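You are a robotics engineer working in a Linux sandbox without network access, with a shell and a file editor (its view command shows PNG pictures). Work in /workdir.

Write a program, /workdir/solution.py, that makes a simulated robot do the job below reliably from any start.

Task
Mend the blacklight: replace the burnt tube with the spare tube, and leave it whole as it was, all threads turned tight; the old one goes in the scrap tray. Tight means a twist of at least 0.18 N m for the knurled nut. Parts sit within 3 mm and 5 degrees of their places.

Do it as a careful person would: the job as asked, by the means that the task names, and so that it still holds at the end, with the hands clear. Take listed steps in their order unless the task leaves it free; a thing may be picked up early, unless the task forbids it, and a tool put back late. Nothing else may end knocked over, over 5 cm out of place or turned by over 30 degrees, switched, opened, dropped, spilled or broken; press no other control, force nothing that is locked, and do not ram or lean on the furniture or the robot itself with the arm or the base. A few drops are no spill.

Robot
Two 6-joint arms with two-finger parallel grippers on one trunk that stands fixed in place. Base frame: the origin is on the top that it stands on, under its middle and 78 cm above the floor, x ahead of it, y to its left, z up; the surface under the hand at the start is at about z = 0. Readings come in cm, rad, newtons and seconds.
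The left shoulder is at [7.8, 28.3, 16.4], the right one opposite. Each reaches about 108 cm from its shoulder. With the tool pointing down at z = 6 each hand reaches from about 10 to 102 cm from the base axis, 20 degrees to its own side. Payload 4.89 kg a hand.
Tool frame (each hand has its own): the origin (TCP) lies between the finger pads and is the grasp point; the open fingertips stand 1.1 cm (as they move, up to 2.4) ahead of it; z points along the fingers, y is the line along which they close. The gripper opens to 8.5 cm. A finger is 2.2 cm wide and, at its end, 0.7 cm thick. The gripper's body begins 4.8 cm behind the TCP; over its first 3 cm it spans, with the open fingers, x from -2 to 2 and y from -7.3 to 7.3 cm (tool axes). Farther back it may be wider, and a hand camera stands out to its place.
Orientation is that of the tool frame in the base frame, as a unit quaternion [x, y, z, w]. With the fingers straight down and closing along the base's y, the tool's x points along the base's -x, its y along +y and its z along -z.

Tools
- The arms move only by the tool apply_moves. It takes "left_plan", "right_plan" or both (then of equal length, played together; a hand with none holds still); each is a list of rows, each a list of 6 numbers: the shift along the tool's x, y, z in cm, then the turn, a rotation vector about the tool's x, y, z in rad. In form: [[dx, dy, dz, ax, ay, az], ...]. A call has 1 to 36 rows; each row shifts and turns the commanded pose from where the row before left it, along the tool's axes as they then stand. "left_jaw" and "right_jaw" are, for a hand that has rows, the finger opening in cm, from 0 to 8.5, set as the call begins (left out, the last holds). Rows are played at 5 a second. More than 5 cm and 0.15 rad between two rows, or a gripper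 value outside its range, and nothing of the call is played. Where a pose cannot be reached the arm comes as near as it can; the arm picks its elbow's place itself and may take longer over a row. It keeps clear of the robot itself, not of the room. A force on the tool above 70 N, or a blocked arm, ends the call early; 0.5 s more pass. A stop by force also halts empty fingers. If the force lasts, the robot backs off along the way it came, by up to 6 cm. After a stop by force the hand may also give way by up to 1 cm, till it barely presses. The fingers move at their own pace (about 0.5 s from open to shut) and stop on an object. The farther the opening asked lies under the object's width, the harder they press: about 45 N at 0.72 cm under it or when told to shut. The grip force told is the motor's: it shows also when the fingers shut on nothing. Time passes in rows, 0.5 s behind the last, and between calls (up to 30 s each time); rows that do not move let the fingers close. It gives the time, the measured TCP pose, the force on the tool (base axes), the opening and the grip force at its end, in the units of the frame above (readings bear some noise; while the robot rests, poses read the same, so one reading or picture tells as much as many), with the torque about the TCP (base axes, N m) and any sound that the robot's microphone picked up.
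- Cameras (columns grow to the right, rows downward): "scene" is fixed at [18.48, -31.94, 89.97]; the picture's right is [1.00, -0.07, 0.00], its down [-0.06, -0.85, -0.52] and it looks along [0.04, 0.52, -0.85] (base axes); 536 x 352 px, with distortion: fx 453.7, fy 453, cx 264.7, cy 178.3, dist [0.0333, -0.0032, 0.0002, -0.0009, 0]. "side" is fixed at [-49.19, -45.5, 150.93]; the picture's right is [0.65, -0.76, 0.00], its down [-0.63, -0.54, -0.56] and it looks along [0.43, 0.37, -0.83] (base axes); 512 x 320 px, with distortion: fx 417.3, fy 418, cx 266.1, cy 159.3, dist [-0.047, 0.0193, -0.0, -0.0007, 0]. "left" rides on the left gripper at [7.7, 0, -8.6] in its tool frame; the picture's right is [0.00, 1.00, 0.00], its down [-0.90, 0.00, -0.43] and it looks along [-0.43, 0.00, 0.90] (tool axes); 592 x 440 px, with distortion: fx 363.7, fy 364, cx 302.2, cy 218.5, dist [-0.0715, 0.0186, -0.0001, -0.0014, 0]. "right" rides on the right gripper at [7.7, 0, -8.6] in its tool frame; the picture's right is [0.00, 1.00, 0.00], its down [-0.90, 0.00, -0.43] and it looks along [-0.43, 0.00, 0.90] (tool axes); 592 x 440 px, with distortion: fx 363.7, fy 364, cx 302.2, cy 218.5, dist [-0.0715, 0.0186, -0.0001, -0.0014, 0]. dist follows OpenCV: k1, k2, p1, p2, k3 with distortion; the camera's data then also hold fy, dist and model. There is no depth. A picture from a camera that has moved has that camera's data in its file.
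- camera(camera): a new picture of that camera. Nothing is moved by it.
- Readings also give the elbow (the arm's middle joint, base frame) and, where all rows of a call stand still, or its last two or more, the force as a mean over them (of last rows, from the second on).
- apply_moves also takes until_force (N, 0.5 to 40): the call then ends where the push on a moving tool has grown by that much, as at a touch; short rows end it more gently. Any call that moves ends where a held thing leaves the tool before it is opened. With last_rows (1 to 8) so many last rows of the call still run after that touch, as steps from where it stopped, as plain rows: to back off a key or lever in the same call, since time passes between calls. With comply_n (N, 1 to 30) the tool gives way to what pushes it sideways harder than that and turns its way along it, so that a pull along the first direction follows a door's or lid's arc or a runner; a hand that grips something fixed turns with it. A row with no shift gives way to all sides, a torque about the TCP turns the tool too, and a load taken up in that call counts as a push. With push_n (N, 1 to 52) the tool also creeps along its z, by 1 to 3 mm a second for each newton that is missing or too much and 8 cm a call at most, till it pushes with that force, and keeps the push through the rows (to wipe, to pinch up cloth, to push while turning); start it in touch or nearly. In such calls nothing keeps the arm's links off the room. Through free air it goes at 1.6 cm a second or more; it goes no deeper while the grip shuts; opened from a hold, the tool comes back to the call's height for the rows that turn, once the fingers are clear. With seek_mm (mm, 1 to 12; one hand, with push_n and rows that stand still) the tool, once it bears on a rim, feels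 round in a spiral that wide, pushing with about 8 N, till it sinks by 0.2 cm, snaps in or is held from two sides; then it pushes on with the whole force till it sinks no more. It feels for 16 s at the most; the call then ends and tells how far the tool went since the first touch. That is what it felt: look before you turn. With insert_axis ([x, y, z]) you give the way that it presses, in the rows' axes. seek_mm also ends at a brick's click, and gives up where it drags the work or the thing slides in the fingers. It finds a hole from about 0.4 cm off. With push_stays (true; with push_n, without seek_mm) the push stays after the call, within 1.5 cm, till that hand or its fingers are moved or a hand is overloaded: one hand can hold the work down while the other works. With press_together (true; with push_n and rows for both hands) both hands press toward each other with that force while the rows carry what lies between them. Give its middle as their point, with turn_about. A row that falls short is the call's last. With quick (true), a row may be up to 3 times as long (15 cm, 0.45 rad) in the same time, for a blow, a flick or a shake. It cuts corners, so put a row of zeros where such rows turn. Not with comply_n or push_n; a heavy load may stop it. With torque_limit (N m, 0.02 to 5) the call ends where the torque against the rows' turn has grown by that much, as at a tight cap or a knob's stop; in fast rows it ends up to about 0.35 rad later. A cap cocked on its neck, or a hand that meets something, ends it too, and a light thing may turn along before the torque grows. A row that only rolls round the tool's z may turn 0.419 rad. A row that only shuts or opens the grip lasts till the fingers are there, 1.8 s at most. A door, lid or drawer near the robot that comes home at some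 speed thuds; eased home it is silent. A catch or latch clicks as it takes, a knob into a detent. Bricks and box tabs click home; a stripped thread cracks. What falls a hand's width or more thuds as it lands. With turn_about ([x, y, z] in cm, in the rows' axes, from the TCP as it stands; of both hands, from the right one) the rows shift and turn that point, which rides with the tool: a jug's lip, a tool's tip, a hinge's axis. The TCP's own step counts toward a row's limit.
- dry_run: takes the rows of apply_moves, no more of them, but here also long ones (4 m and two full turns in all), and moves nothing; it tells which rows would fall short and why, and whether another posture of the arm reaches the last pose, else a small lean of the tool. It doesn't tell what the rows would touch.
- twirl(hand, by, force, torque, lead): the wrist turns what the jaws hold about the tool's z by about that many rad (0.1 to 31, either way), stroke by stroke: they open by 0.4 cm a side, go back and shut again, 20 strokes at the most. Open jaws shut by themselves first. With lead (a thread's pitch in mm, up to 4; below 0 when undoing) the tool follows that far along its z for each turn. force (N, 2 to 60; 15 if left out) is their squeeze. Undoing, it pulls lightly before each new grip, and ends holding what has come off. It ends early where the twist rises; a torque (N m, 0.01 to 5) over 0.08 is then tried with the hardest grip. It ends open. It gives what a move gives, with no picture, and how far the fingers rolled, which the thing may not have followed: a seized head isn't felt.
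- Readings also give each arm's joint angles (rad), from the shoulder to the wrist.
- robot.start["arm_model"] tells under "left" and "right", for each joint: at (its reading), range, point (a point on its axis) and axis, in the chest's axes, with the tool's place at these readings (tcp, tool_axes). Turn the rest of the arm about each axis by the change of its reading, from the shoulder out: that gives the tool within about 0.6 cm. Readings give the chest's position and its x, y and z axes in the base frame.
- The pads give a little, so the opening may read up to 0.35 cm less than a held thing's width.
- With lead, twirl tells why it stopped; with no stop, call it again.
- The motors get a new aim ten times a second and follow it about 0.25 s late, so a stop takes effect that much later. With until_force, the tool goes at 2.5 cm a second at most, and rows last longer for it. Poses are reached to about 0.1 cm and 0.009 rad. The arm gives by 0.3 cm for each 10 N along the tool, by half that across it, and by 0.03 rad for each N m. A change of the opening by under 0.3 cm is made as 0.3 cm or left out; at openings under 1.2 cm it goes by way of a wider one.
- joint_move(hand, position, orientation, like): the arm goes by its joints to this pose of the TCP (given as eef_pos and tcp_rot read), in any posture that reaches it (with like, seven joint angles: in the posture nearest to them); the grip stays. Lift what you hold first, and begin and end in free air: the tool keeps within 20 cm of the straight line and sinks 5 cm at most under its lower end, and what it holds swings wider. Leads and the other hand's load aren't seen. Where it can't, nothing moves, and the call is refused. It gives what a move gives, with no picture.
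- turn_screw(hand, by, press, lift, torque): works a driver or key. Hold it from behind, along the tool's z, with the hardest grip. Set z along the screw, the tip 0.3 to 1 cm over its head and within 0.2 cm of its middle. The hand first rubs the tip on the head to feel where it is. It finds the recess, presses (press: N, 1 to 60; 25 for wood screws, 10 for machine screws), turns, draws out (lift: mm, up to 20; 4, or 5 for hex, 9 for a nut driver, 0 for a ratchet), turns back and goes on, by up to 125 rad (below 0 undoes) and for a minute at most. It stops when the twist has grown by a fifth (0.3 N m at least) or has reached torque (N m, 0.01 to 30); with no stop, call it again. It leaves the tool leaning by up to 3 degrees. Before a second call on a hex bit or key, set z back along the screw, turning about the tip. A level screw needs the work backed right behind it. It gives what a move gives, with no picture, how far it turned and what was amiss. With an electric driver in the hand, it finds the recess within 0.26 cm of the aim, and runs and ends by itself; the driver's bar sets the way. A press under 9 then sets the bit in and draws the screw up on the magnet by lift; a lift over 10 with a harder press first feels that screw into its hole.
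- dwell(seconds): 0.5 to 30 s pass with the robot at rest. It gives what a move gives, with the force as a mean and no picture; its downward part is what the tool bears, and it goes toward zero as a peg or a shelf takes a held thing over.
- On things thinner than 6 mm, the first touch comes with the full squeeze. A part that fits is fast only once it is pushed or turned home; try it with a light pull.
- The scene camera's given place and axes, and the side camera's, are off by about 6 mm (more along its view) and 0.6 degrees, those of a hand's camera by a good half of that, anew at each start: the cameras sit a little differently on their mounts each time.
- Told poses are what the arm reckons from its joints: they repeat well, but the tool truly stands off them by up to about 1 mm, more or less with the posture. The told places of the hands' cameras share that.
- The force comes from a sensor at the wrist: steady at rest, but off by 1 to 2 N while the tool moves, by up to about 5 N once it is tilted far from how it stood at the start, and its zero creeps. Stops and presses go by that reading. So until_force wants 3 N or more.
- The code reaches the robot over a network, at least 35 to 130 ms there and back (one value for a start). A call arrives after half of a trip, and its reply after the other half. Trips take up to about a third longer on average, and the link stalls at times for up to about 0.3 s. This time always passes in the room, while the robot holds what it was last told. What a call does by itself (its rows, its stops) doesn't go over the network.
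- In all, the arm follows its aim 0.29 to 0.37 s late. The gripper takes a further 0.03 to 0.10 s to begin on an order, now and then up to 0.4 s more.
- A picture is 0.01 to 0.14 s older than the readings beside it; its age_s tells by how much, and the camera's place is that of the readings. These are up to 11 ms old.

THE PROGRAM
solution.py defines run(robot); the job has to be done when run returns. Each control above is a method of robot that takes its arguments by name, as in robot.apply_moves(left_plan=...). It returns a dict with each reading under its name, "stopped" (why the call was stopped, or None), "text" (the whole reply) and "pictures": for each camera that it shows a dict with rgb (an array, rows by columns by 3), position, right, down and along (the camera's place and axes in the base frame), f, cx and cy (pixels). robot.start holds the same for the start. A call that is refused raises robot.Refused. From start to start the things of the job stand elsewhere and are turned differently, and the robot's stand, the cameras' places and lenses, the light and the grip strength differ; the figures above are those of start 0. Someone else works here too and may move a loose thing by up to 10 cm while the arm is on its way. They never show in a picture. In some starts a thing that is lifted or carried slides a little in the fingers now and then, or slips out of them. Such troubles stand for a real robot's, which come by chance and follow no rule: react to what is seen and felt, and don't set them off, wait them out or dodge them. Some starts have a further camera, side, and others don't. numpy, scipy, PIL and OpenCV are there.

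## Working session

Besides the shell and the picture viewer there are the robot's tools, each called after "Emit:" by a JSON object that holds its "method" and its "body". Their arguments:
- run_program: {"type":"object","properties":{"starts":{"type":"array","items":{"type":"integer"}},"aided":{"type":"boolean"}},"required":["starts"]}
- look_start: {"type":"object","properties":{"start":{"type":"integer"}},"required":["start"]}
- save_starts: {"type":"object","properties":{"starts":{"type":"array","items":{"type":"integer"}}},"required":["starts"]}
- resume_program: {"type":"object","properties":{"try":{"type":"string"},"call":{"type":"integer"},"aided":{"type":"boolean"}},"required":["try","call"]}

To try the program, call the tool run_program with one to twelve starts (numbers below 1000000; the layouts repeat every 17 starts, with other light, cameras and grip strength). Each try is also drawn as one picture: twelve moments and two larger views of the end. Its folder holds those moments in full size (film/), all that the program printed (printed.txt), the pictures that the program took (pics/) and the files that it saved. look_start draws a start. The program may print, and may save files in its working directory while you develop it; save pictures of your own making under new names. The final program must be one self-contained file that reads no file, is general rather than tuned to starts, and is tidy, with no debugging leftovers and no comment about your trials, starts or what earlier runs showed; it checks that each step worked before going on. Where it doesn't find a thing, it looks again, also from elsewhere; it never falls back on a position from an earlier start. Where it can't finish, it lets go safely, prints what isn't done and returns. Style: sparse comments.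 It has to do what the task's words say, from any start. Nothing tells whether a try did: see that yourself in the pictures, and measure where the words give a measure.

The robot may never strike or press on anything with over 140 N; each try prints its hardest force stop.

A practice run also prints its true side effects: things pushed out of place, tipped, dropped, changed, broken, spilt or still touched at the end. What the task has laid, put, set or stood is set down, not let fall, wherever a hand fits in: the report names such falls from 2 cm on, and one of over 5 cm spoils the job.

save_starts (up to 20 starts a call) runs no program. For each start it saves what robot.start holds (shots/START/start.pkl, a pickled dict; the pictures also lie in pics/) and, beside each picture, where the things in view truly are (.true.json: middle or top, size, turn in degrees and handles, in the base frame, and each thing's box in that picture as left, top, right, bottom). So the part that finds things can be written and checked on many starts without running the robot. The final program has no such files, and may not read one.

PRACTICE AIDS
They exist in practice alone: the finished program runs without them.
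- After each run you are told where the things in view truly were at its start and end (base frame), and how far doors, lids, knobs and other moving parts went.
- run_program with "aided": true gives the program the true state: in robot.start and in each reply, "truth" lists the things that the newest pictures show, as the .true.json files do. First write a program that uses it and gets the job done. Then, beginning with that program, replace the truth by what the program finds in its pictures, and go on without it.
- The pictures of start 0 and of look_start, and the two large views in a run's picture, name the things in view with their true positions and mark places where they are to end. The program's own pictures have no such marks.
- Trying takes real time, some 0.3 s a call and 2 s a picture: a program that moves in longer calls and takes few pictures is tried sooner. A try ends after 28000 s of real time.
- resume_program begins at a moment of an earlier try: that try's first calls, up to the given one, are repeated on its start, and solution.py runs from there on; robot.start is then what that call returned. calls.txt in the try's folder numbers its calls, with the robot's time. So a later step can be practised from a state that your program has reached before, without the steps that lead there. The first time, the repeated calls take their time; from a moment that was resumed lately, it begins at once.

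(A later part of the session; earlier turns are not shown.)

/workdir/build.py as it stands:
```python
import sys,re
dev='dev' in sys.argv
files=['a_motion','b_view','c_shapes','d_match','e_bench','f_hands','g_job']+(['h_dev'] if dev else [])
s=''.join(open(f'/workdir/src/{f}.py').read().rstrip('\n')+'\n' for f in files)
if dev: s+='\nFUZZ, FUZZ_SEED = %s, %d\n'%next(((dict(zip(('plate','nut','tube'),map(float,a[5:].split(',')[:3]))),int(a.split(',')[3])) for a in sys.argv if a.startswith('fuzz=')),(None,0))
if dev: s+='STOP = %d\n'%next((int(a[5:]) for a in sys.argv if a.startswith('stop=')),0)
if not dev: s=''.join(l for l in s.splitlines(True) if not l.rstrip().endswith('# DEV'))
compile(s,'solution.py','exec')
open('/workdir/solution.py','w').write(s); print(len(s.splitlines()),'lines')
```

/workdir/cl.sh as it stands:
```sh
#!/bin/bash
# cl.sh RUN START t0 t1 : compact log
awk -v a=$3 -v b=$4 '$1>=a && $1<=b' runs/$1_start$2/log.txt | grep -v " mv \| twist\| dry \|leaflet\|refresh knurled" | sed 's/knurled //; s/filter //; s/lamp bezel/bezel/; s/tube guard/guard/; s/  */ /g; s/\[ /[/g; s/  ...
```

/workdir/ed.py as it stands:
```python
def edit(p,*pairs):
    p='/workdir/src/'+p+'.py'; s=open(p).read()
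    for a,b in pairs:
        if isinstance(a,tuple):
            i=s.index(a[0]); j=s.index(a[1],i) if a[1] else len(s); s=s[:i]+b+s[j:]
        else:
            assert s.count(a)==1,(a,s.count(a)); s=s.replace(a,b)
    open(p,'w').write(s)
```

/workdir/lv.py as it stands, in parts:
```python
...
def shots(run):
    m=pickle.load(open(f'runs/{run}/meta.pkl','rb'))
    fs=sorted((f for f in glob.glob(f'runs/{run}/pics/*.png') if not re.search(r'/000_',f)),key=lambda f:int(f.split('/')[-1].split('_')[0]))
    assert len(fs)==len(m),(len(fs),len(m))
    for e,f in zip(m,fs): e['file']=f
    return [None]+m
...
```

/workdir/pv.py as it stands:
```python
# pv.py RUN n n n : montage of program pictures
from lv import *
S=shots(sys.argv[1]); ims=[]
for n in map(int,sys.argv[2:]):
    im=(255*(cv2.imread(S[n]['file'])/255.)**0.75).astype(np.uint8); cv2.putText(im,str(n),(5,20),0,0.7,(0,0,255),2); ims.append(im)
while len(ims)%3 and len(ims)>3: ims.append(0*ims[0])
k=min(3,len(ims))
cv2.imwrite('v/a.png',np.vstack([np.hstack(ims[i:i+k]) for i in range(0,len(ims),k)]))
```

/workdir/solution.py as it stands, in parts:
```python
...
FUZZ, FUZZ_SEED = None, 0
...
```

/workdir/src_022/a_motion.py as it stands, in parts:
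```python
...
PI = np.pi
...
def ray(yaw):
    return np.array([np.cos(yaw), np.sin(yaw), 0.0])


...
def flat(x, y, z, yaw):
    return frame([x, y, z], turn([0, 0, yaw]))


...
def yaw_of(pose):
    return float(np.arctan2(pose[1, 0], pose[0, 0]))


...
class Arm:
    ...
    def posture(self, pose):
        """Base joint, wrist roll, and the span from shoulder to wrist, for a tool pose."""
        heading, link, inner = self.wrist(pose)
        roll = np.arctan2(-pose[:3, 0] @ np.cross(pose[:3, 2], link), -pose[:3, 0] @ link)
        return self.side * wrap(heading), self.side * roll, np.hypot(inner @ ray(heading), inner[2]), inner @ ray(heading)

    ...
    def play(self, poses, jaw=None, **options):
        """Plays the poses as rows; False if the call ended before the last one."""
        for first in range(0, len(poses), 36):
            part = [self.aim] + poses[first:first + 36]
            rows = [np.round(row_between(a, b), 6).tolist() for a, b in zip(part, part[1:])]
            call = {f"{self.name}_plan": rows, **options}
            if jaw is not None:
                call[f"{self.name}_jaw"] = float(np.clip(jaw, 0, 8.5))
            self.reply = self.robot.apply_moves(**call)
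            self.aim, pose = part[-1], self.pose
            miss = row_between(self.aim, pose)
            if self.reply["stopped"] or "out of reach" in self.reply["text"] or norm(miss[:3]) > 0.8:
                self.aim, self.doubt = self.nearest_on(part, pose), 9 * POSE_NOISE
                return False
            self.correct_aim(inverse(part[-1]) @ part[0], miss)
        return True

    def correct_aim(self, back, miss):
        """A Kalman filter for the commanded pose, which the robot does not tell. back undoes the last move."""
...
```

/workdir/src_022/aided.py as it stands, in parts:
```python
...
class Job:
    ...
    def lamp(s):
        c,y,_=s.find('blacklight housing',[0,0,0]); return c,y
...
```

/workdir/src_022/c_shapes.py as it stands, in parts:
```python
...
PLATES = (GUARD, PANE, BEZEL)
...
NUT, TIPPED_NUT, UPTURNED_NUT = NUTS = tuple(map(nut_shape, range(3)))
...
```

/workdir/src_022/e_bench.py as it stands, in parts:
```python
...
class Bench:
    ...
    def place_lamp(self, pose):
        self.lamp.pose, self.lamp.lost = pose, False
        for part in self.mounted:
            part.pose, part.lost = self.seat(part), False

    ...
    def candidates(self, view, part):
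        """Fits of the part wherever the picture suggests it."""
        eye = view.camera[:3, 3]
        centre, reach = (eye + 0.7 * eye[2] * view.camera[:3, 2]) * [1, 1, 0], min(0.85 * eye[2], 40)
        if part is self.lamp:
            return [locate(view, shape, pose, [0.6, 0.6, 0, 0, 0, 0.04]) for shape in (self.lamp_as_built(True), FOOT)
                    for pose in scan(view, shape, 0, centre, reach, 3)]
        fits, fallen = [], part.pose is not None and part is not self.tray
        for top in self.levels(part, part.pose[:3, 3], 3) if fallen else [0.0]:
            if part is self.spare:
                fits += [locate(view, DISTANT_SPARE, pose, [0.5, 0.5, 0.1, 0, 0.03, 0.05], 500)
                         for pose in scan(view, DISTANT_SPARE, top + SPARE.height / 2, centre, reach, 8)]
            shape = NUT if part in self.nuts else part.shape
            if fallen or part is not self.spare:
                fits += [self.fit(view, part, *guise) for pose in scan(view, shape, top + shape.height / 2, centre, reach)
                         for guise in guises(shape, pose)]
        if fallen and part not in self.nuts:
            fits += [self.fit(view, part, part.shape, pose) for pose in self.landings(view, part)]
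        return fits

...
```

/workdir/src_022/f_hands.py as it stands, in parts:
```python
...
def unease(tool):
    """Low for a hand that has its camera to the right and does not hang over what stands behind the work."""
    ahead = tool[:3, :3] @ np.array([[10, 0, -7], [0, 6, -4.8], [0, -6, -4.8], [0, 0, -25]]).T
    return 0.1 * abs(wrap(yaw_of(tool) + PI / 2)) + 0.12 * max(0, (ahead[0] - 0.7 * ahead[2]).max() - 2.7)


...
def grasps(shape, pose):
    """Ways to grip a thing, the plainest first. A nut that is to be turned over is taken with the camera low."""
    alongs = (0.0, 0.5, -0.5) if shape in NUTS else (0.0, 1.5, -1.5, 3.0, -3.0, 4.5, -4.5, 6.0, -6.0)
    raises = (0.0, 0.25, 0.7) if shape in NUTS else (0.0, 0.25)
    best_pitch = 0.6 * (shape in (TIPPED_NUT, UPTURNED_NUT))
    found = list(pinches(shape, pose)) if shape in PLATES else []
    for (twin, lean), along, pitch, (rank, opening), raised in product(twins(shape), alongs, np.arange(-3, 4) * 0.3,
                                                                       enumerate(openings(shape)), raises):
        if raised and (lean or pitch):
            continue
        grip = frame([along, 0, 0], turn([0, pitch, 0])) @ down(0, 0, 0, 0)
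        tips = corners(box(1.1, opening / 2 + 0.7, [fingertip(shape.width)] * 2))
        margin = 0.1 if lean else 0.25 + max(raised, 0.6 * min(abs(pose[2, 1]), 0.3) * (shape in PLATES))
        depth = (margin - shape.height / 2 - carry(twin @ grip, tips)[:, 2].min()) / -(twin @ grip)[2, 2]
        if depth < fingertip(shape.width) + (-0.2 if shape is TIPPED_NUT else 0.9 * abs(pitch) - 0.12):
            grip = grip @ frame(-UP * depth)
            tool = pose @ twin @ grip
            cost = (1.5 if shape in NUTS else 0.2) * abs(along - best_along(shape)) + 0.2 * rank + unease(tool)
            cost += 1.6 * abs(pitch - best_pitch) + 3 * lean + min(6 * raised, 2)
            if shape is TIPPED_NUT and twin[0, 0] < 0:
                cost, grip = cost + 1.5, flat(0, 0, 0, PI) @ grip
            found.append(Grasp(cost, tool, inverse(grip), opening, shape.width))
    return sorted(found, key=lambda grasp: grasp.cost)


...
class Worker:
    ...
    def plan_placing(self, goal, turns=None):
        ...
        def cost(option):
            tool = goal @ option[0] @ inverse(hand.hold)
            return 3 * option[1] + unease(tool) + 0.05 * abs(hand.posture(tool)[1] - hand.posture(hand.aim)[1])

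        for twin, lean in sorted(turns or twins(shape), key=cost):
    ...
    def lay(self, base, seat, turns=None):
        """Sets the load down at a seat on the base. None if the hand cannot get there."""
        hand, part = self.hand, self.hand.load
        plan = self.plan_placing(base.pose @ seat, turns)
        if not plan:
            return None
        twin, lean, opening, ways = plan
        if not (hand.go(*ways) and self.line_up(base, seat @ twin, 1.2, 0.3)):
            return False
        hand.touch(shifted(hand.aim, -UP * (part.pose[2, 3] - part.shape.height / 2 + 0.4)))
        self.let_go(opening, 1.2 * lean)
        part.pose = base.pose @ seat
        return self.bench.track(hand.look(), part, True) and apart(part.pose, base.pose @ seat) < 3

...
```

```bash
cd /workdir; for f in runs/021_start15 runs/020_start15 runs/018_start8 runs/018_start6 runs/018_start5; do n=$(grep -n "stops so far" $f/log.txt | head -1 | cut -d: -f1); sed -n "$((n-3)),$((n))p" $f/log.txt | sed 's/  */ /g; s/\[ /[/g' | cut -c1-200; echo; done; tail -3 runs/021_start15/printed.txt; grep -n "stop" runs/021_start15/calls.txt | grep -v "as was asked\|torque grew" | head -5 | cut -c1-300
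```

```text
 294.0 FUZZ DROP burnt tube [22.97 -30.6 9.63] 21.330 29.930
 298.9 mv r [24.42 -34.35 11.79] y-90 e[0. -0.01 -0.05] F[-0.2 -0.1 -0.4] T[0.03 0.01 -0.02] o1.3 g0.1 
 298.9 SLIP
 300.8 mv r [24.58 -34.72 15.18] y-113 e[0.03 0.01 -0.02] F[-0.4 -1. 1.1] T[0.12 -0.08 -0.03] o8.53 g0.0 STOP stops so far: 1 | stopped in row 6 (right hand): the arm was blocked (arm near the robot's

 303.8 FUZZ DROP burnt tube [23.02 -30.62 9.63] 21.352 29.961
 309.4 mv r [24.44 -34.37 11.69] y-89 e[0. -0.01 -0. ] F[-0.2 -0.3 0.3] T[0.04 -0.01 -0.01] o1.3 g0.0 
 309.4 SLIP
 311.3 mv r [24.57 -34.74 15.26] y-113 e[-0.01 0.03 0.03] F[-0.4 -1.5 0.6] T[0.23 -0.06 -0.04] o8.5 g0.0 STOP stops so far: 1 | stopped in row 6 (right hand): the arm was blocked (arm near the robot's

 356.9 mv r [25.72 28.36 7.42] y90 e[0. 0. 0.] F[-0.8 3. 1.7] T[-0.48 -0.02 0.01] o2.57 g19.5 STOP the right forearm leant on something, up to 80 N | hardest press of base, trunk or arm so 
 356.9 TROUBLE there is no room to set the knurled nut down
 362.4 mv r [26.21 27.31 5.95] y91 e[0. 0. 0.] F[-0.6 2.8 2.3] T[-0.55 0.02 0.07] o2.57 g19.1 STOP the right forearm leant on something, up to 75 N | hardest press of base, trunk or arm so 
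 364.0 mv r [26.22 27.3 5.96] y91 e[0.01 -0.01 0.01] F[-0.35 2.84 2.67] T[-0.55 0.02 0.09] o3.08 g0.2 hardest press of base, trunk or arm so far: 80 N | stops so far: 2

 219.6 TURN UP knurled nut 0 [0. 1.94 -0. ]
 221.5 mv r [21.02 2.54 6.12] y-90 e[0.03 0.06 -0.03] F[17. -4.7 50.9] T[2.91 3.16 -0.66] o2.57 g21.2 
 221.5 hold knurled nut/I #27 ok e0.53 c0.90 s0.64 at [21.02 0.53 5.41] y90.0 t111.1 ERR [0.02 -0.37 0.11] 0.0 tt112 rel [0.02 -0.03 2.08]
 223.3 mv r [21.19 2.55 5.75] y-88 e[0.22 -0.2 0. ] F[2.9 0.2 0.9] T[0.06 0.06 -0.26] o2.57 g21.0 STOP stops so far: 1, the hardest at 105 N | stopped in row 4 (right hand): the force on the to

 244.3 dry r [16.37 21.81 2.07] z[0.66 -0.66 -0.36] y-45 n13 'right hand would fall short: row 8, 9, 10 (row 8: the arm would meet the other arm; short by 0.0 cm and 0.122 rad; no clear posture reache
 246.1 mv r [16. 20.64 6.03] y5 e[0.21 0.26 0. ] F[6.9 9. 24.8] T[-1.38 1.35 0.13] o2.56 g19.7 
 246.1 hold knurled nut/I #26 BAD e0.24 c0.90 s0.81 at [18.58 20.43 4.6 ] y-179.9 t108.1 ERR [0.58 -0.17 -0.6 ] 0.0 tt97 rel [-0.32 -0.04 3.12]
 248.3 mv r [15.76 20.65 4.21] y0 e[0. 0. 0.] F[0. -1.2 0.6] T[0.1 0.09 0.14] o2.56 g20.0 STOP stops so far: 1, the hardest at 70 N | stopped in row 4 (right hand): the force on the too

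Stopped, because the knurled nut could not be gripped. Not done: screw a nut on tight; check the result.
```

```bash
cd /workdir; grep -h "stops so far" runs/021_start15/log.txt | head -1 | cut -c120-; sed -n '1,3p' runs/021_start15/calls.txt | cut -c1-200; grep -n "blocked" runs/021_start15/calls.txt | cut -c1-400; ls runs/019_start4/film; python3 pv.py 019_start4 83 84
```

```text
 stops so far: 1 | stopped in row 6 (right hand): the arm was blocked (arm near the robot's
1 1.2 s apply_moves
2 7.3 s apply_moves
3 8.3 s apply_moves
00_0s.png
01_26s.png
02_51s.png
03_84s.png
04_111s.png
05_145s.png
06_193s.png
07_242s.png
08_308s.png
09_389s.png
10_489s.png
11_588s.png
```

View /workdir/v/a.png

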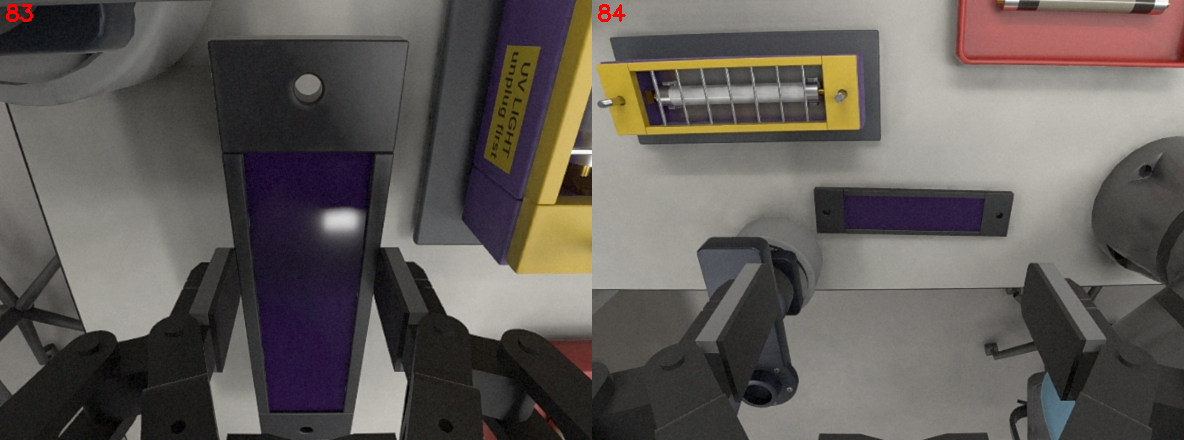

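```bash
cd /workdir; python3 - <<'E'
from ed import edit
edit('e_bench',
(('''        if part is self.lamp:
            wanted = -PI / 2''','''        return True

    def landings'''),'''        heading = ray(-PI / 2) if part.pose is None else part.pose[:3, 0]
        pose = best.pose @ flat(0, 0, 0, PI * (best.pose[:3, 0] @ heading < 0))
        if part is self.lamp:
            self.place_lamp(pose)
        elif part in self.nuts:
            part.shape, part.pose, part.lost = best.shape, best.pose, False
        else:
            part.pose, part.lost = pose, False
'''))
edit('f_hands',
('''            if shape is TIPPED_NUT and twin[0, 0] < 0:
                cost, grip = cost + 1.5, flat(0, 0, 0, PI) @ grip
''','''            if twin[0, 0] < 0 and shape in (TIPPED_NUT, *PLATES):
                cost += 1.5
                grip = flat(0, 0, 0, PI * (shape is TIPPED_NUT)) @ grip
'''),
('''            return 3 * option[1] + unease(tool) + 0.05 * abs(hand.posture(tool)[1] - hand.posture(hand.aim)[1])
''','''            backwards = shape in PLATES and (goal @ option[0])[:3, 0] @ self.bench.lamp.pose[:3, 0] < -0.1
            roll = hand.posture(tool)[1] - hand.posture(hand.aim)[1]
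            return 3 * option[1] + 2 * backwards + unease(tool) + 0.05 * abs(roll)
'''),
('''        part.pose = base.pose @ seat
''','''        part.pose = base.pose @ seat @ flat(0, 0, 0, yaw_of(twin))
'''))
E
python3 t37.py | head -4; python3 build.py dev fuzz=0.3,0.2,0.25,11
```

```text
0 0.0/5.4 0.0/6.0 0.0/6.6 0.4/1.9 | spare left 0.6 0.0/6.6 0.0/6.0 0.0/5.4
1 0.0/5.4 0.0/6.0 0.0/6.6 0.4/1.9 | spare right 0.1 0.0/6.6 0.0/6.0 0.0/5.4
2 0.0/5.4 0.0/6.0 0.0/6.6 0.4/1.9 | spare right 0.1 0.0/6.6 0.0/6.0 0.0/5.4
3 0.0/5.4 0.0/6.0 0.0/6.6 0.4/1.9 | spare right 0.2 0.0/6.6 0.0/6.0 0.0/5.4
2007 lines
```

Emit:
{"method": "run_program", "body": {"starts": [18,20,22,24,26,27,28,30,31,32,33,21], "aided": true}}

```text
start 18: the program ran to its end; ended at 813 s after 457 calls; force stops 0; side effects: none; picture: runs/023_start18/film.png
truly, at the start (base frame, cm): tube guard middle [13.0, 5.0, 5.0], turned -90.0 degrees; filter pane middle [13.0, 5.0, 5.8], turned -90.0 degrees; lamp bezel middle [13.0, 5.0, 6.7], turned -90.0 degrees; spare tube middle [24.8, 26.2, 1.2], turned -41.0 degrees; knurled nut middle [13.0, 14.0, 7.9], turned -90.0 degrees; knurled nut middle [13.0, -4.0, 7.9], turned -90.0 degrees; scrap top [20.0, -24.0, 0.4], turned -90.0 degrees; leaflet middle [39.1, -4.9, 13.3], turned -96.0 degrees
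truly, at the end (base frame, cm): tube guard middle [13.1, 5.0, 5.0], turned -90.0 degrees; filter pane middle [13.0, 5.0, 5.8], turned -90.0 degrees; lamp bezel middle [13.1, 5.0, 6.7], turned -90.0 degrees; spare tube middle [13.0, 5.0, 3.2], turned -90.0 degrees; knurled nut middle [13.0, 14.0, 7.9], turned 131.0 degrees; knurled nut middle [13.0, -4.0, 7.9], turned -37.0 degrees; burnt tube middle [19.7, -23.3, 1.2], turned -90.0 degrees; scrap top [20.0, -24.0, 0.4], turned -90.0 degrees; scrap tray middle [20.0, -24.0, 1.3], turned -90.0 degrees; leaflet middle [39.1, -4.9, 13.3], turned -96.0 degrees; blacklight housing middle [13.0, 5.0, 3.9], turned -90.0 degrees
The blacklight is mended and the burnt tube lies in the scrap tray.

start 20: the program ran to its end; ended at 667 s after 411 calls; force stops 0; side effects: none; picture: runs/023_start20/film.png
truly, at the start (base frame, cm): tube guard middle [18.0, 0.0, 5.0], turned -90.0 degrees; filter pane middle [18.0, 0.0, 5.8], turned -90.0 degrees; lamp bezel middle [18.0, 0.0, 6.7], turned -90.0 degrees; spare tube middle [23.6, 30.1, 1.1], turned -176.0 degrees; knurled nut middle [18.0, 9.0, 7.9], turned -90.0 degrees; knurled nut middle [18.0, -9.0, 7.9], turned -90.0 degrees; scrap top [25.0, -29.0, 0.4], turned -90.0 degrees; leaflet middle [44.3, 1.6, 13.3], turned -82.0 degrees; blacklight housing middle [18.0, 0.0, 3.9], turned -90.0 degrees
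truly, at the end (base frame, cm): tube guard middle [18.0, 0.0, 5.0], turned -90.0 degrees; filter pane middle [18.0, 0.0, 5.8], turned -90.0 degrees; lamp bezel middle [18.0, 0.0, 6.7], turned -90.0 degrees; spare tube middle [18.0, 0.0, 3.2], turned -90.0 degrees; knurled nut middle [18.1, 9.0, 7.9], turned -89.0 degrees; knurled nut middle [17.9, -9.0, 7.9], turned 106.0 degrees; burnt tube middle [24.9, -28.3, 1.2], turned -90.0 degrees; scrap top [25.0, -29.0, 0.4], turned -90.0 degrees; scrap tray middle [25.0, -29.0, 1.3], turned -90.0 degrees; blacklight housing middle [18.0, 0.0, 3.9], turned -90.0 degrees; leaflet middle [44.3, 1.6, 13.3], turned -82.0 degrees
The blacklight is mended and the burnt tube lies in the scrap tray.

start 22: the program ran to its end; ended at 716 s after 517 calls; force stops 0; side effects: none; picture: runs/023_start22/film.png
truly, at the start (base frame, cm): tube guard middle [13.0, 5.0, 5.0], turned -90.0 degrees; filter pane middle [13.0, 5.0, 5.8], turned -90.0 degrees; lamp bezel middle [13.0, 5.0, 6.7], turned -90.0 degrees; spare tube middle [8.1, 26.4, 0.8], turned 12.0 degrees; knurled nut middle [13.0, 14.0, 7.9], turned -90.0 degrees; knurled nut middle [13.0, -4.0, 7.9], turned -90.0 degrees; scrap top [20.0, -24.0, 0.4], turned -90.0 degrees
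truly, at the end (base frame, cm): tube guard middle [13.0, 4.9, 5.0], turned -91.0 degrees; filter pane middle [13.1, 5.0, 5.8], turned -91.0 degrees; lamp bezel middle [13.0, 5.0, 6.7], turned -91.0 degrees; spare tube middle [13.0, 5.0, 3.2], turned 89.0 degrees; knurled nut middle [13.2, 14.0, 7.9], turned -23.0 degrees; knurled nut middle [12.8, -4.0, 7.9], turned 60.0 degrees; burnt tube middle [19.9, -24.0, 1.2], turned -90.0 degrees; scrap top [20.0, -24.0, 0.4], turned -90.0 degrees; scrap tray middle [20.0, -24.0, 1.3], turned -90.0 degrees; blacklight housing middle [13.0, 5.0, 3.9], turned -91.0 degrees; leaflet middle [36.8, 10.3, 13.3], turned -93.0 degrees
The blacklight is mended and the burnt tube lies in the scrap tray.

start 24: the program ran to its end; ended at 894 s after 474 calls; force stops 0; side effects: none; picture: runs/023_start24/film.png
truly, at the start (base frame, cm): tube guard middle [13.0, 0.0, 5.0], turned -90.0 degrees; filter pane middle [13.0, 0.0, 5.8], turned -90.0 degrees; lamp bezel middle [13.0, 0.0, 6.7], turned -90.0 degrees; spare tube middle [17.6, 16.7, 0.8], turned -170.0 degrees; knurled nut middle [13.0, 9.0, 7.9], turned -90.0 degrees; knurled nut middle [13.0, -9.0, 7.9], turned -90.0 degrees; scrap top [20.0, -29.0, 0.4], turned -90.0 degrees; leaflet middle [38.6, -1.2, 13.3], turned -84.0 degrees; scrap tray middle [20.0, -29.0, 1.3], turned -90.0 degrees
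truly, at the end (base frame, cm): tube guard middle [13.0, 0.0, 5.0], turned -90.0 degrees; filter pane middle [12.9, 0.0, 5.8], turned -90.0 degrees; lamp bezel middle [13.0, -0.1, 6.7], turned -90.0 degrees; spare tube middle [12.9, 0.0, 3.2], turned -90.0 degrees; knurled nut middle [13.0, 9.0, 7.9], turned -22.0 degrees; knurled nut middle [12.9, -9.0, 7.9], turned -39.0 degrees; burnt tube middle [20.0, -28.4, 1.2], turned -89.0 degrees; scrap top [20.0, -29.0, 0.4], turned -90.0 degrees; leaflet middle [38.6, -1.2, 13.3], turned -84.0 degrees; blacklight housing middle [12.9, 0.0, 3.9], turned -90.0 degrees
The blacklight is mended and the burnt tube lies in the scrap tray.

start 26: the program ran to its end; ended at 870 s after 652 calls; force stops 0; side effects: none; picture: runs/023_start26/film.png
truly, at the start (base frame, cm): tube guard middle [13.0, 5.0, 5.0], turned -90.0 degrees; filter pane middle [13.0, 5.0, 5.8], turned -90.0 degrees; lamp bezel middle [13.0, 5.0, 6.7], turned -90.0 degrees; spare tube middle [9.3, 29.6, 0.8], turned -13.0 degrees; knurled nut middle [13.0, 14.0, 7.9], turned -90.0 degrees; knurled nut middle [13.0, -4.0, 7.9], turned -90.0 degrees; scrap top [20.0, -24.0, 0.4], turned -90.0 degrees; leaflet middle [37.4, 7.4, 13.3], turned -93.0 degrees; tube cradle middle [21.0, 33.0, 1.1], turned -90.0 degrees
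truly, at the end (base frame, cm): tube guard middle [13.1, 4.9, 5.0], turned -90.0 degrees; filter pane middle [13.1, 4.9, 5.8], turned -90.0 degrees; lamp bezel middle [13.1, 4.9, 6.7], turned -90.0 degrees; spare tube middle [13.1, 4.9, 3.2], turned 90.0 degrees; knurled nut middle [13.1, 13.9, 7.9], turned -144.0 degrees; knurled nut middle [13.0, -4.1, 7.9], turned -41.0 degrees; burnt tube middle [20.0, -24.0, 1.2], turned -90.0 degrees; scrap top [20.0, -24.0, 0.4], turned -90.0 degrees; scrap tray middle [20.0, -24.0, 1.3], turned -90.0 degrees; blacklight housing middle [13.1, 4.9, 3.9], turned -90.0 degrees; leaflet middle [37.4, 7.4, 13.3], turned -93.0 degrees
The blacklight is mended and the burnt tube lies in the scrap tray.

start 27: the program ran to its end; ended at 681 s after 424 calls; force stops 0; side effects: none; picture: runs/023_start27/film.png
truly, at the start (base frame, cm): tube guard middle [13.0, 15.0, 5.0], turned -90.0 degrees; filter pane middle [13.0, 15.0, 5.8], turned -90.0 degrees; lamp bezel middle [13.0, 15.0, 6.7], turned -90.0 degrees; spare tube middle [3.2, 21.4, 0.8], turned 90.0 degrees; knurled nut middle [13.0, 24.0, 7.9], turned -90.0 degrees; knurled nut middle [13.0, 6.0, 7.9], turned -90.0 degrees; scrap top [20.0, -14.0, 0.4], turned -90.0 degrees; leaflet middle [36.6, 21.8, 13.3], turned -91.0 degrees; tube cradle middle [21.0, 43.0, 1.1], turned -90.0 degrees
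truly, at the end (base frame, cm): tube guard middle [13.0, 14.9, 5.0], turned -90.0 degrees; filter pane middle [13.0, 14.9, 5.8], turned -90.0 degrees; lamp bezel middle [13.0, 14.8, 6.7], turned -90.0 degrees; spare tube middle [13.0, 14.9, 3.2], turned 90.0 degrees; knurled nut middle [13.0, 23.9, 7.9], turned 49.0 degrees; knurled nut middle [13.0, 5.9, 7.9], turned -31.0 degrees; burnt tube middle [20.0, -13.4, 1.2], turned -90.0 degrees; scrap top [20.0, -14.0, 0.4], turned -90.0 degrees; scrap tray middle [20.0, -14.0, 1.3], turned -90.0 degrees; blacklight housing middle [13.0, 14.9, 3.9], turned -90.0 degrees; leaflet middle [36.6, 21.8, 13.3], turned -91.0 degrees
The blacklight is mended and the burnt tube lies in the scrap tray.

start 28: the program ran to its end; ended at 424 s after 347 calls; force stops 0; side effects: none; picture: runs/023_start28/film.png
truly, at the start (base frame, cm): tube guard middle [18.0, 0.0, 5.0], turned -90.0 degrees; filter pane middle [18.0, 0.0, 5.8], turned -90.0 degrees; lamp bezel middle [18.0, 0.0, 6.7], turned -90.0 degrees; spare tube middle [15.8, 22.5, 0.8], turned -46.0 degrees; knurled nut middle [18.0, 9.0, 7.9], turned -90.0 degrees; knurled nut middle [18.0, -9.0, 7.9], turned -90.0 degrees; scrap top [25.0, -29.0, 0.4], turned -90.0 degrees; leaflet middle [43.4, -10.4, 13.3], turned -84.0 degrees
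truly, at the end (base frame, cm): tube guard middle [27.5, -0.2, 2.1], turned -89.0 degrees; filter pane middle [27.6, -0.1, 1.3], turned -90.0 degrees; lamp bezel middle [27.5, 0.0, 0.4], turned -90.0 degrees; spare tube middle [10.5, 2.9, 0.8], turned -90.0 degrees; knurled nut middle [25.5, 14.8, 0.8], turned 147.0 degrees; knurled nut middle [26.3, -13.5, 0.8], turned -15.0 degrees; burnt tube middle [25.0, -29.1, 1.2], turned -90.0 degrees; scrap top [25.0, -29.0, 0.4], turned -90.0 degrees; blacklight housing middle [17.9, 0.0, 3.9], turned -90.0 degrees; leaflet middle [43.4, -10.4, 13.3], turned -84.0 degrees; tube cradle middle [26.0, 28.1, 1.1], turned -90.0 degrees
Stopped, because the spare tube could not be gripped. Not done: fit the spare tube; put the tube guard back; put the filter pane back; put the lamp bezel back; screw a nut on tight; screw a nut on tight; check the result.

start 30: the program ran to its end; ended at 520 s after 234 calls; force stops 0; side effects: none; picture: runs/023_start30/film.png
truly, at the start (base frame, cm): tube guard middle [18.0, -10.0, 5.0], turned -90.0 degrees; filter pane middle [18.0, -10.0, 5.8], turned -90.0 degrees; lamp bezel middle [18.0, -10.0, 6.7], turned -90.0 degrees; spare tube middle [22.5, 19.1, 1.1], turned 7.0 degrees; knurled nut middle [18.0, -1.0, 7.9], turned -90.0 degrees; knurled nut middle [18.0, -19.0, 7.9], turned -90.0 degrees; scrap top [25.0, -39.0, 0.4], turned -90.0 degrees; leaflet middle [42.6, -13.2, 13.3], turned -87.0 degrees; blacklight housing middle [18.0, -10.0, 3.9], turned -90.0 degrees
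truly, at the end (base frame, cm): tube guard middle [18.1, -10.1, 5.0], turned -90.0 degrees; filter pane middle [24.2, -10.9, 2.5], turned -89.0 degrees; lamp bezel middle [27.9, -10.3, 0.4], turned -90.0 degrees; spare tube middle [22.5, 19.1, 1.1], turned 7.0 degrees; knurled nut middle [25.8, 4.7, 0.8], turned -43.0 degrees; knurled nut middle [26.2, -23.6, 0.8], turned -13.0 degrees; burnt tube middle [18.1, -10.1, 3.2], turned -90.0 degrees; scrap top [25.0, -39.0, 0.4], turned -90.0 degrees; tube cradle middle [14.4, 20.5, 1.1], turned -84.0 degrees
Stopped, because the filter pane was not found. Not done: take the filter pane off; take the tube guard off; put the burnt tube in the scrap tray; fit the spare tube; put the tube guard back; put the filter pane back; put the lamp bezel back; screw a nut on tight; screw a nut on tight; check the result.

start 31: the program ran to its end; ended at 671 s after 412 calls; force stops 0; side effects: none; picture: runs/023_start31/film.png
truly, at the start (base frame, cm): tube guard middle [18.0, 10.0, 5.0], turned -90.0 degrees; filter pane middle [18.0, 10.0, 5.8], turned -90.0 degrees; lamp bezel middle [18.0, 10.0, 6.7], turned -90.0 degrees; spare tube middle [25.8, 34.9, 1.3], turned -8.0 degrees; knurled nut middle [18.0, 19.0, 7.9], turned -90.0 degrees; knurled nut middle [18.0, 1.0, 7.9], turned -90.0 degrees; scrap top [25.0, -19.0, 0.4], turned -90.0 degrees; leaflet middle [44.5, 10.2, 13.3], turned -93.0 degrees; tube cradle middle [21.0, 33.8, 1.1], turned -115.0 degrees
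truly, at the end (base frame, cm): tube guard middle [17.9, 10.0, 5.0], turned -90.0 degrees; filter pane middle [17.9, 9.9, 5.8], turned -90.0 degrees; lamp bezel middle [17.8, 10.0, 6.7], turned -90.0 degrees; spare tube middle [17.9, 9.9, 3.2], turned 90.0 degrees; knurled nut middle [17.9, 18.9, 7.9], turned -24.0 degrees; knurled nut middle [17.8, 0.9, 7.9], turned -37.0 degrees; burnt tube middle [25.0, -18.1, 1.2], turned -89.0 degrees; scrap top [25.0, -19.0, 0.4], turned -90.0 degrees; scrap tray middle [25.0, -19.0, 1.3], turned -90.0 degrees; leaflet middle [44.5, 10.2, 13.3], turned -93.0 degrees; blacklight housing middle [17.9, 9.9, 3.9], turned -90.0 degrees
The blacklight is mended and the burnt tube lies in the scrap tray.

start 32: the program ran to its end; ended at 874 s after 512 calls; force stops 0; side effects: none; picture: runs/023_start32/film.png
truly, at the start (base frame, cm): tube guard middle [18.0, -10.0, 5.0], turned -90.0 degrees; filter pane middle [18.0, -10.0, 5.8], turned -90.0 degrees; lamp bezel middle [18.0, -10.0, 6.7], turned -90.0 degrees; spare tube middle [10.7, 8.5, 0.8], turned 120.0 degrees; knurled nut middle [18.0, -1.0, 7.9], turned -90.0 degrees; knurled nut middle [18.0, -19.0, 7.9], turned -90.0 degrees; scrap top [25.0, -39.0, 0.4], turned -90.0 degrees; leaflet middle [42.2, -13.7, 13.3], turned -91.0 degrees; scrap tray middle [25.0, -39.0, 1.3], turned -90.0 degrees
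truly, at the end (base frame, cm): tube guard middle [18.0, -10.1, 5.0], turned -90.0 degrees; filter pane middle [18.0, -10.1, 5.8], turned -90.0 degrees; lamp bezel middle [18.0, -10.0, 6.7], turned -90.0 degrees; spare tube middle [17.9, -10.1, 3.2], turned 90.0 degrees; knurled nut middle [18.0, -1.1, 7.9], turned -34.0 degrees; knurled nut middle [17.9, -19.1, 7.9], turned 178.0 degrees; burnt tube middle [24.5, -38.4, 1.2], turned -90.0 degrees; scrap top [25.1, -39.2, 0.4], turned -90.0 degrees; leaflet middle [42.2, -13.7, 13.3], turned -91.0 degrees; blacklight housing middle [17.9, -10.1, 3.9], turned -90.0 degrees
The blacklight is mended and the burnt tube lies in the scrap tray.

start 33: the program ran to its end; ended at 980 s after 195 calls; force stops 0; side effects: sw nut0 on the floor; picture: runs/023_start33/film.png
truly, at the start (base frame, cm): tube guard middle [13.0, 0.0, 5.0], turned -90.0 degrees; filter pane middle [13.0, 0.0, 5.8], turned -90.0 degrees; lamp bezel middle [13.0, 0.0, 6.7], turned -90.0 degrees; spare tube middle [5.6, 19.5, 0.8], turned -3.0 degrees; knurled nut middle [13.0, 9.0, 7.9], turned -90.0 degrees; knurled nut middle [13.0, -9.0, 7.9], turned -90.0 degrees; scrap top [20.0, -29.0, 0.4], turned -90.0 degrees; leaflet middle [39.1, -3.8, 13.3], turned -86.0 degrees; scrap tray middle [20.0, -29.0, 1.3], turned -90.0 degrees
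truly, at the end (base frame, cm): tube guard middle [13.0, 0.0, 5.0], turned -90.0 degrees; filter pane middle [13.0, 0.0, 5.9], turned -90.0 degrees; lamp bezel middle [12.9, 0.0, 6.7], turned -90.0 degrees; spare tube middle [5.6, 19.5, 0.8], turned -3.0 degrees; knurled nut middle [38.6, 142.4, -76.7], turned -7.0 degrees; knurled nut middle [11.4, -15.5, 0.8], turned -43.0 degrees; scrap top [20.0, -29.0, 0.4], turned -90.0 degrees; tube cradle middle [11.2, 27.5, 1.1], turned -59.0 degrees
Stopped, because the knurled nut was not found. Not done: take a nut off; take the lamp bezel off; take the filter pane off; take the tube guard off; put the burnt tube in the scrap tray; fit the spare tube; put the tube guard back; put the filter pane back; put the lamp bezel back; screw a nut on tight; screw a nut on tight; check the result.

start 21: the program ran to its end; ended at 848 s after 511 calls; force stops 0; side effects: none; picture: runs/023_start21/film.png
truly, at the start (base frame, cm): tube guard middle [18.0, 0.0, 5.0], turned -90.0 degrees; filter pane middle [18.0, 0.0, 5.8], turned -90.0 degrees; lamp bezel middle [18.0, 0.0, 6.7], turned -90.0 degrees; spare tube middle [13.2, 21.4, 0.8], turned -125.0 degrees; knurled nut middle [18.0, 9.0, 7.9], turned -90.0 degrees; knurled nut middle [18.0, -9.0, 7.9], turned -90.0 degrees; scrap top [25.0, -29.0, 0.4], turned -90.0 degrees; leaflet middle [42.1, 9.7, 13.3], turned -94.0 degrees; scrap tray middle [25.0, -29.0, 1.3], turned -90.0 degrees; tube cradle middle [26.0, 28.0, 1.1], turned -90.0 degrees
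truly, at the end (base frame, cm): tube guard middle [18.0, -0.1, 5.0], turned -90.0 degrees; filter pane middle [18.0, -0.1, 5.8], turned -91.0 degrees; lamp bezel middle [18.0, -0.1, 6.7], turned -90.0 degrees; spare tube middle [18.0, -0.1, 3.2], turned -90.0 degrees; knurled nut middle [18.0, 8.9, 7.9], turned -29.0 degrees; knurled nut middle [17.9, -9.1, 7.9], turned -48.0 degrees; burnt tube middle [25.0, -28.2, 1.2], turned -89.0 degrees; scrap top [25.0, -29.0, 0.4], turned -90.0 degrees; scrap tray middle [25.0, -29.0, 1.3], turned -90.0 degrees; blacklight housing middle [18.0, -0.1, 3.9], turned -90.0 degrees
The blacklight is mended and the burnt tube lies in the scrap tray.
```

```bash
cd /workdir; grep -c "FUZZ\|SLIP" runs/023_*/log.txt | tr '\n' ' '; echo; echo == 28; ./cl.sh 023 28 0 9999 | tail -32; echo == 30; ./cl.sh 023 30 0 9999 | tail -14; echo == 33; ./cl.sh 023 33 0 9999 | tail -14
```

```text
runs/023_start18/log.txt:4 runs/023_start20/log.txt:5 runs/023_start21/log.txt:10 runs/023_start22/log.txt:5 runs/023_start24/log.txt:6 runs/023_start26/log.txt:8 runs/023_start27/log.txt:8 runs/023_start28/log.txt:2 runs/023_start30/log.txt:2 runs/023_start31/log.txt:3 runs/023_start32/log.txt:8 runs/023_start33/log.txt:2 
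== 28
 374.3 search spare tube #49 ok e0.97 at [3.85 9.54 0.79] y110.6 t0.1 ERR [-0.15 -0.16 -0.01] -0.4 tt135
 374.3 grasp spare tube right 0.336 3.400 [-1.5 -0. 1.92]
 380.5 track spare tube #50 ok e0.53 at [3.95 9.52 0.8] y-69.4 t0.0 ERR [-0.05 -0.18 0.] -0.4 tt135
 387.3 hold spare tube #51 BAD e0.18 at [3.86 9.58 4.67] y-69.6 t0.3 ERR [-0.04 -0.02 -0.13] 0.4 tt134 rel [-1.6
 387.3 LAY HANDY spare tube
 389.8 hold spare tube #52 ok e0.59 at [10.13 2.8 4.69] y-90.0 t0.3 ERR [-0.07 -0.1 -0.11] -0.0 tt134 rel [-1.52
 397.0 track spare tube #53 ok e0.65 at [10.37 2.84 0.8] y-89.8 t0.0 ERR [-0.13 -0.06 0.] 0.2 tt122
 397.0 grasp spare tube right 0.000 3.400 [0. -0. 1.92]
 399.1 track spare tube #54 ok e0.64 at [10.38 2.91 0.8] y-89.8 t0.0 ERR [-0.12 0.01 0.] 0.2 tt122
 399.1 grasp spare tube right 0.000 3.400 [0. -0. 1.92]
 401.1 track spare tube #55 ok e0.62 at [10.36 2.84 0.8] y-89.8 t0.0 ERR [-0.14 -0.06 0.] 0.2 tt122
 401.1 grasp spare tube right 0.000 3.400 [0. -0. 1.92]
 403.1 track spare tube #56 ok e0.61 at [10.4 2.85 0.8] y-89.8 t0.0 ERR [-0.1 -0.05 0.] 0.2 tt122
 403.1 grasp spare tube right 0.000 3.400 [0. -0. 1.92]
 405.1 track spare tube #57 ok e0.65 at [10.4 2.9 0.8] y-89.8 t0.0 ERR [-0.1 -0. 0.] 0.2 tt122
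 405.1 grasp spare tube right 0.000 3.400 [0. -0. 1.92]
 407.1 track spare tube #58 ok e0.63 at [10.38 2.89 0.8] y-89.8 t0.0 ERR [-0.12 -0.01 0.] 0.2 tt122
 407.1 grasp spare tube right 0.000 3.400 [0. -0. 1.92]
 409.1 track spare tube #59 ok e0.62 at [10.38 2.88 0.8] y-89.8 t0.0 ERR [-0.12 -0.02 0.] 0.2 tt122
 409.1 grasp spare tube right 0.000 3.400 [0. -0. 1.92]
 411.1 track spare tube #60 ok e0.64 at [10.38 2.89 0.8] y-89.8 t0.0 ERR [-0.12 -0.01 0.] 0.2 tt122
 411.1 grasp spare tube right 0.000 3.400 [0. -0. 1.92]
 413.1 track spare tube #61 ok e0.64 at [10.38 2.86 0.8] y-89.8 t0.0 ERR [-0.12 -0.04 0.] 0.2 tt122
 413.1 grasp spare tube right 0.000 3.400 [0. -0. 1.92]
 415.0 track spare tube #62 ok e0.66 at [10.38 2.87 0.8] y-89.8 t0.0 ERR [-0.12 -0.03 0.] 0.2 tt122
 415.0 grasp spare tube right 0.000 3.400 [0. -0. 1.92]
 417.0 track spare tube #63 ok e0.66 at [10.38 2.87 0.8] y-89.8 t0.0 ERR [-0.12 -0.03 0.] 0.2 tt122
 417.0 grasp spare tube right 0.000 3.400 [0. -0. 1.92]
 419.0 track spare tube #64 ok e0.67 at [10.38 2.86 0.8] y-89.8 t0.0 ERR [-0.12 -0.04 0.] 0.2 tt122
 419.0 grasp spare tube right 0.000 3.400 [0. -0. 1.92]
 421.0 track spare tube #65 ok e0.66 at [10.38 2.87 0.8] y-89.8 t0.0 ERR [-0.12 -0.03 0.] 0.2 tt122
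 421.0 TROUBLE the spare tube could not be gripped
== 30
 205.6 hold bezel #21 ok e0.75 at [18.08 -10.25 9.02] y-90.1 t0.6 ERR [-0.02 -0.15 -0.08] -0.1 tt0 rel [-3.02 -0
 205.6 LAY HANDY bezel
 207.6 hold bezel #22 ok e0.72 at [27.79 -10.33 9.07] y-90.7 t1.9 ERR [-0.01 -0.03 -0.03] -0.7 tt1 rel [-3.08 -0
 214.3 track bezel #23 ok e0.78 at [27.87 -10.47 0.4] y-89.8 t0.0 ERR [-0.03 -0.17 0.] 0.2 tt0
 214.3 STEP take the pane off
 218.4 track bezel #24 ok e0.85 at [27.94 -10.48 0.4] y-90.0 t0.0 ERR [0.04 -0.18 0.] 0.0 tt0
 218.4 grasp pane right 0.000 6.000 [-3. -0. 1.92]
 221.8 lamp blacklight #25 ok e0.98 at [18.07 -10.27 0.] y-90.2 t0.0 ERR [-0.03 -0.17 0.] -0.2 tt0
 229.3 hold pane #26 ok e0.73 at [18.12 -10.27 9.13] y-90.1 t0.4 ERR [0.02 -0.17 -0.07] -0.1 tt0 rel [-3.02 -0.0
 229.3 LAY HANDY pane
 229.3 FUZZ DROP pane [23.35 -10.38 9.18] 5.234 9.829
 232.9 SLIP
   (search failed x30)
 513.3 TROUBLE the pane was not found
== 33
 41.3 search scrap tray #8 ok e0.56 at [20.11 -27.07 1.3] y89.7 t0.0
 41.3 search spare tube #8 ok e0.73 at [5.41 19.67 0.8] y177.0 t0.0 ERR [-0.19 0.17 -0.] 0.0 tt0
 41.3 STEP take a nut off
 51.7 lamp blacklight #10 ok e0.99 at [13.07 0.13 0.] y-90.1 t0.0 ERR [0.07 0.13 0.] -0.1 tt0
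 110.1 hold nut/U #11 ok e0.58 at [12.99 -8.89 9.59] y40.8 t0.2 ERR [0.09 0.11 -0.01] -0.0 tt1 rel [-0.05 -0.04 
 114.5 hold nut/U #12 ok e0.63 at [11.33 -15.57 9.67] y-90.0 t0.1 ERR [0.03 -0.07 0.27] -0.0 tt1 rel [-0.08 0.02
 122.0 track nut/U #13 ok e0.81 at [11.4 -15.32 0.8] y-90.0 t0.0 ERR [0. 0.18 0.] -0.0 tt0
 122.0 STEP take a nut off
 132.8 lamp blacklight #15 ok e0.93 at [13. -0. 0.] y-90.3 t0.0 ERR [-0. -0. 0.] -0.3 tt0
 189.2 hold nut/U #16 ok e0.62 at [13.04 8.99 9.42] y53.1 t0.2 ERR [0.04 0.09 -0.08] -0.0 tt0 rel [-0.03 -0.02 1
 189.2 FUZZ DROP nut [13.85 9.55 9.5] 0.931 9.563
 195.2 SLIP
   (search failed x30)
 976.0 TROUBLE the nut was not found
```

```bash
cd /workdir; python3 - <<'E'
from lv import *
S=shots('023_start30')
print([t for t in S[27]['truth'] if t['name']=='filter pane'])
for n in range(27,42): print(n,S[n]['hand'][0],S[n]['tool'][:3,3].round(),round(np.degrees(yaw_of(S[n]['tool']))),end=' | ')
E
python3 pv.py 023_start30 27 28 31
```

```text
[{'name': 'filter pane', 'centre': [24.2, -10.9, 2.5], 'size': [20.4, 5.0, 0.9], 'yaw': -89.0, 'tilt': 90, 'foot_top_z': [0.0, 5.0]}]
27 r [ 28. -10.  26.] 0 | 28 r [ 26. -10.  26.] -180 | 29 r [ 28. -10.  33.] 0 | 30 r [ 26. -11.  33.] -180 | 31 r [ 26. -10.  41.] 0 | 32 r [26. 24. 41.] 0 | 33 r [ 26. -20.  41.] 0 | 34 r [26. 10. 41.] 0 | 35 r [26. -8. 41.] 0 | 36 r [24. -8. 36.] 180 | 37 r [24. 16. 36.] -180 | 38 r [ 28. -34.  36.] -90 | 39 l [30. 46. 36.] 0 | 40 l [28. 62. 36.] 0 | 41 l [30. 40. 36.] 180 | 
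```

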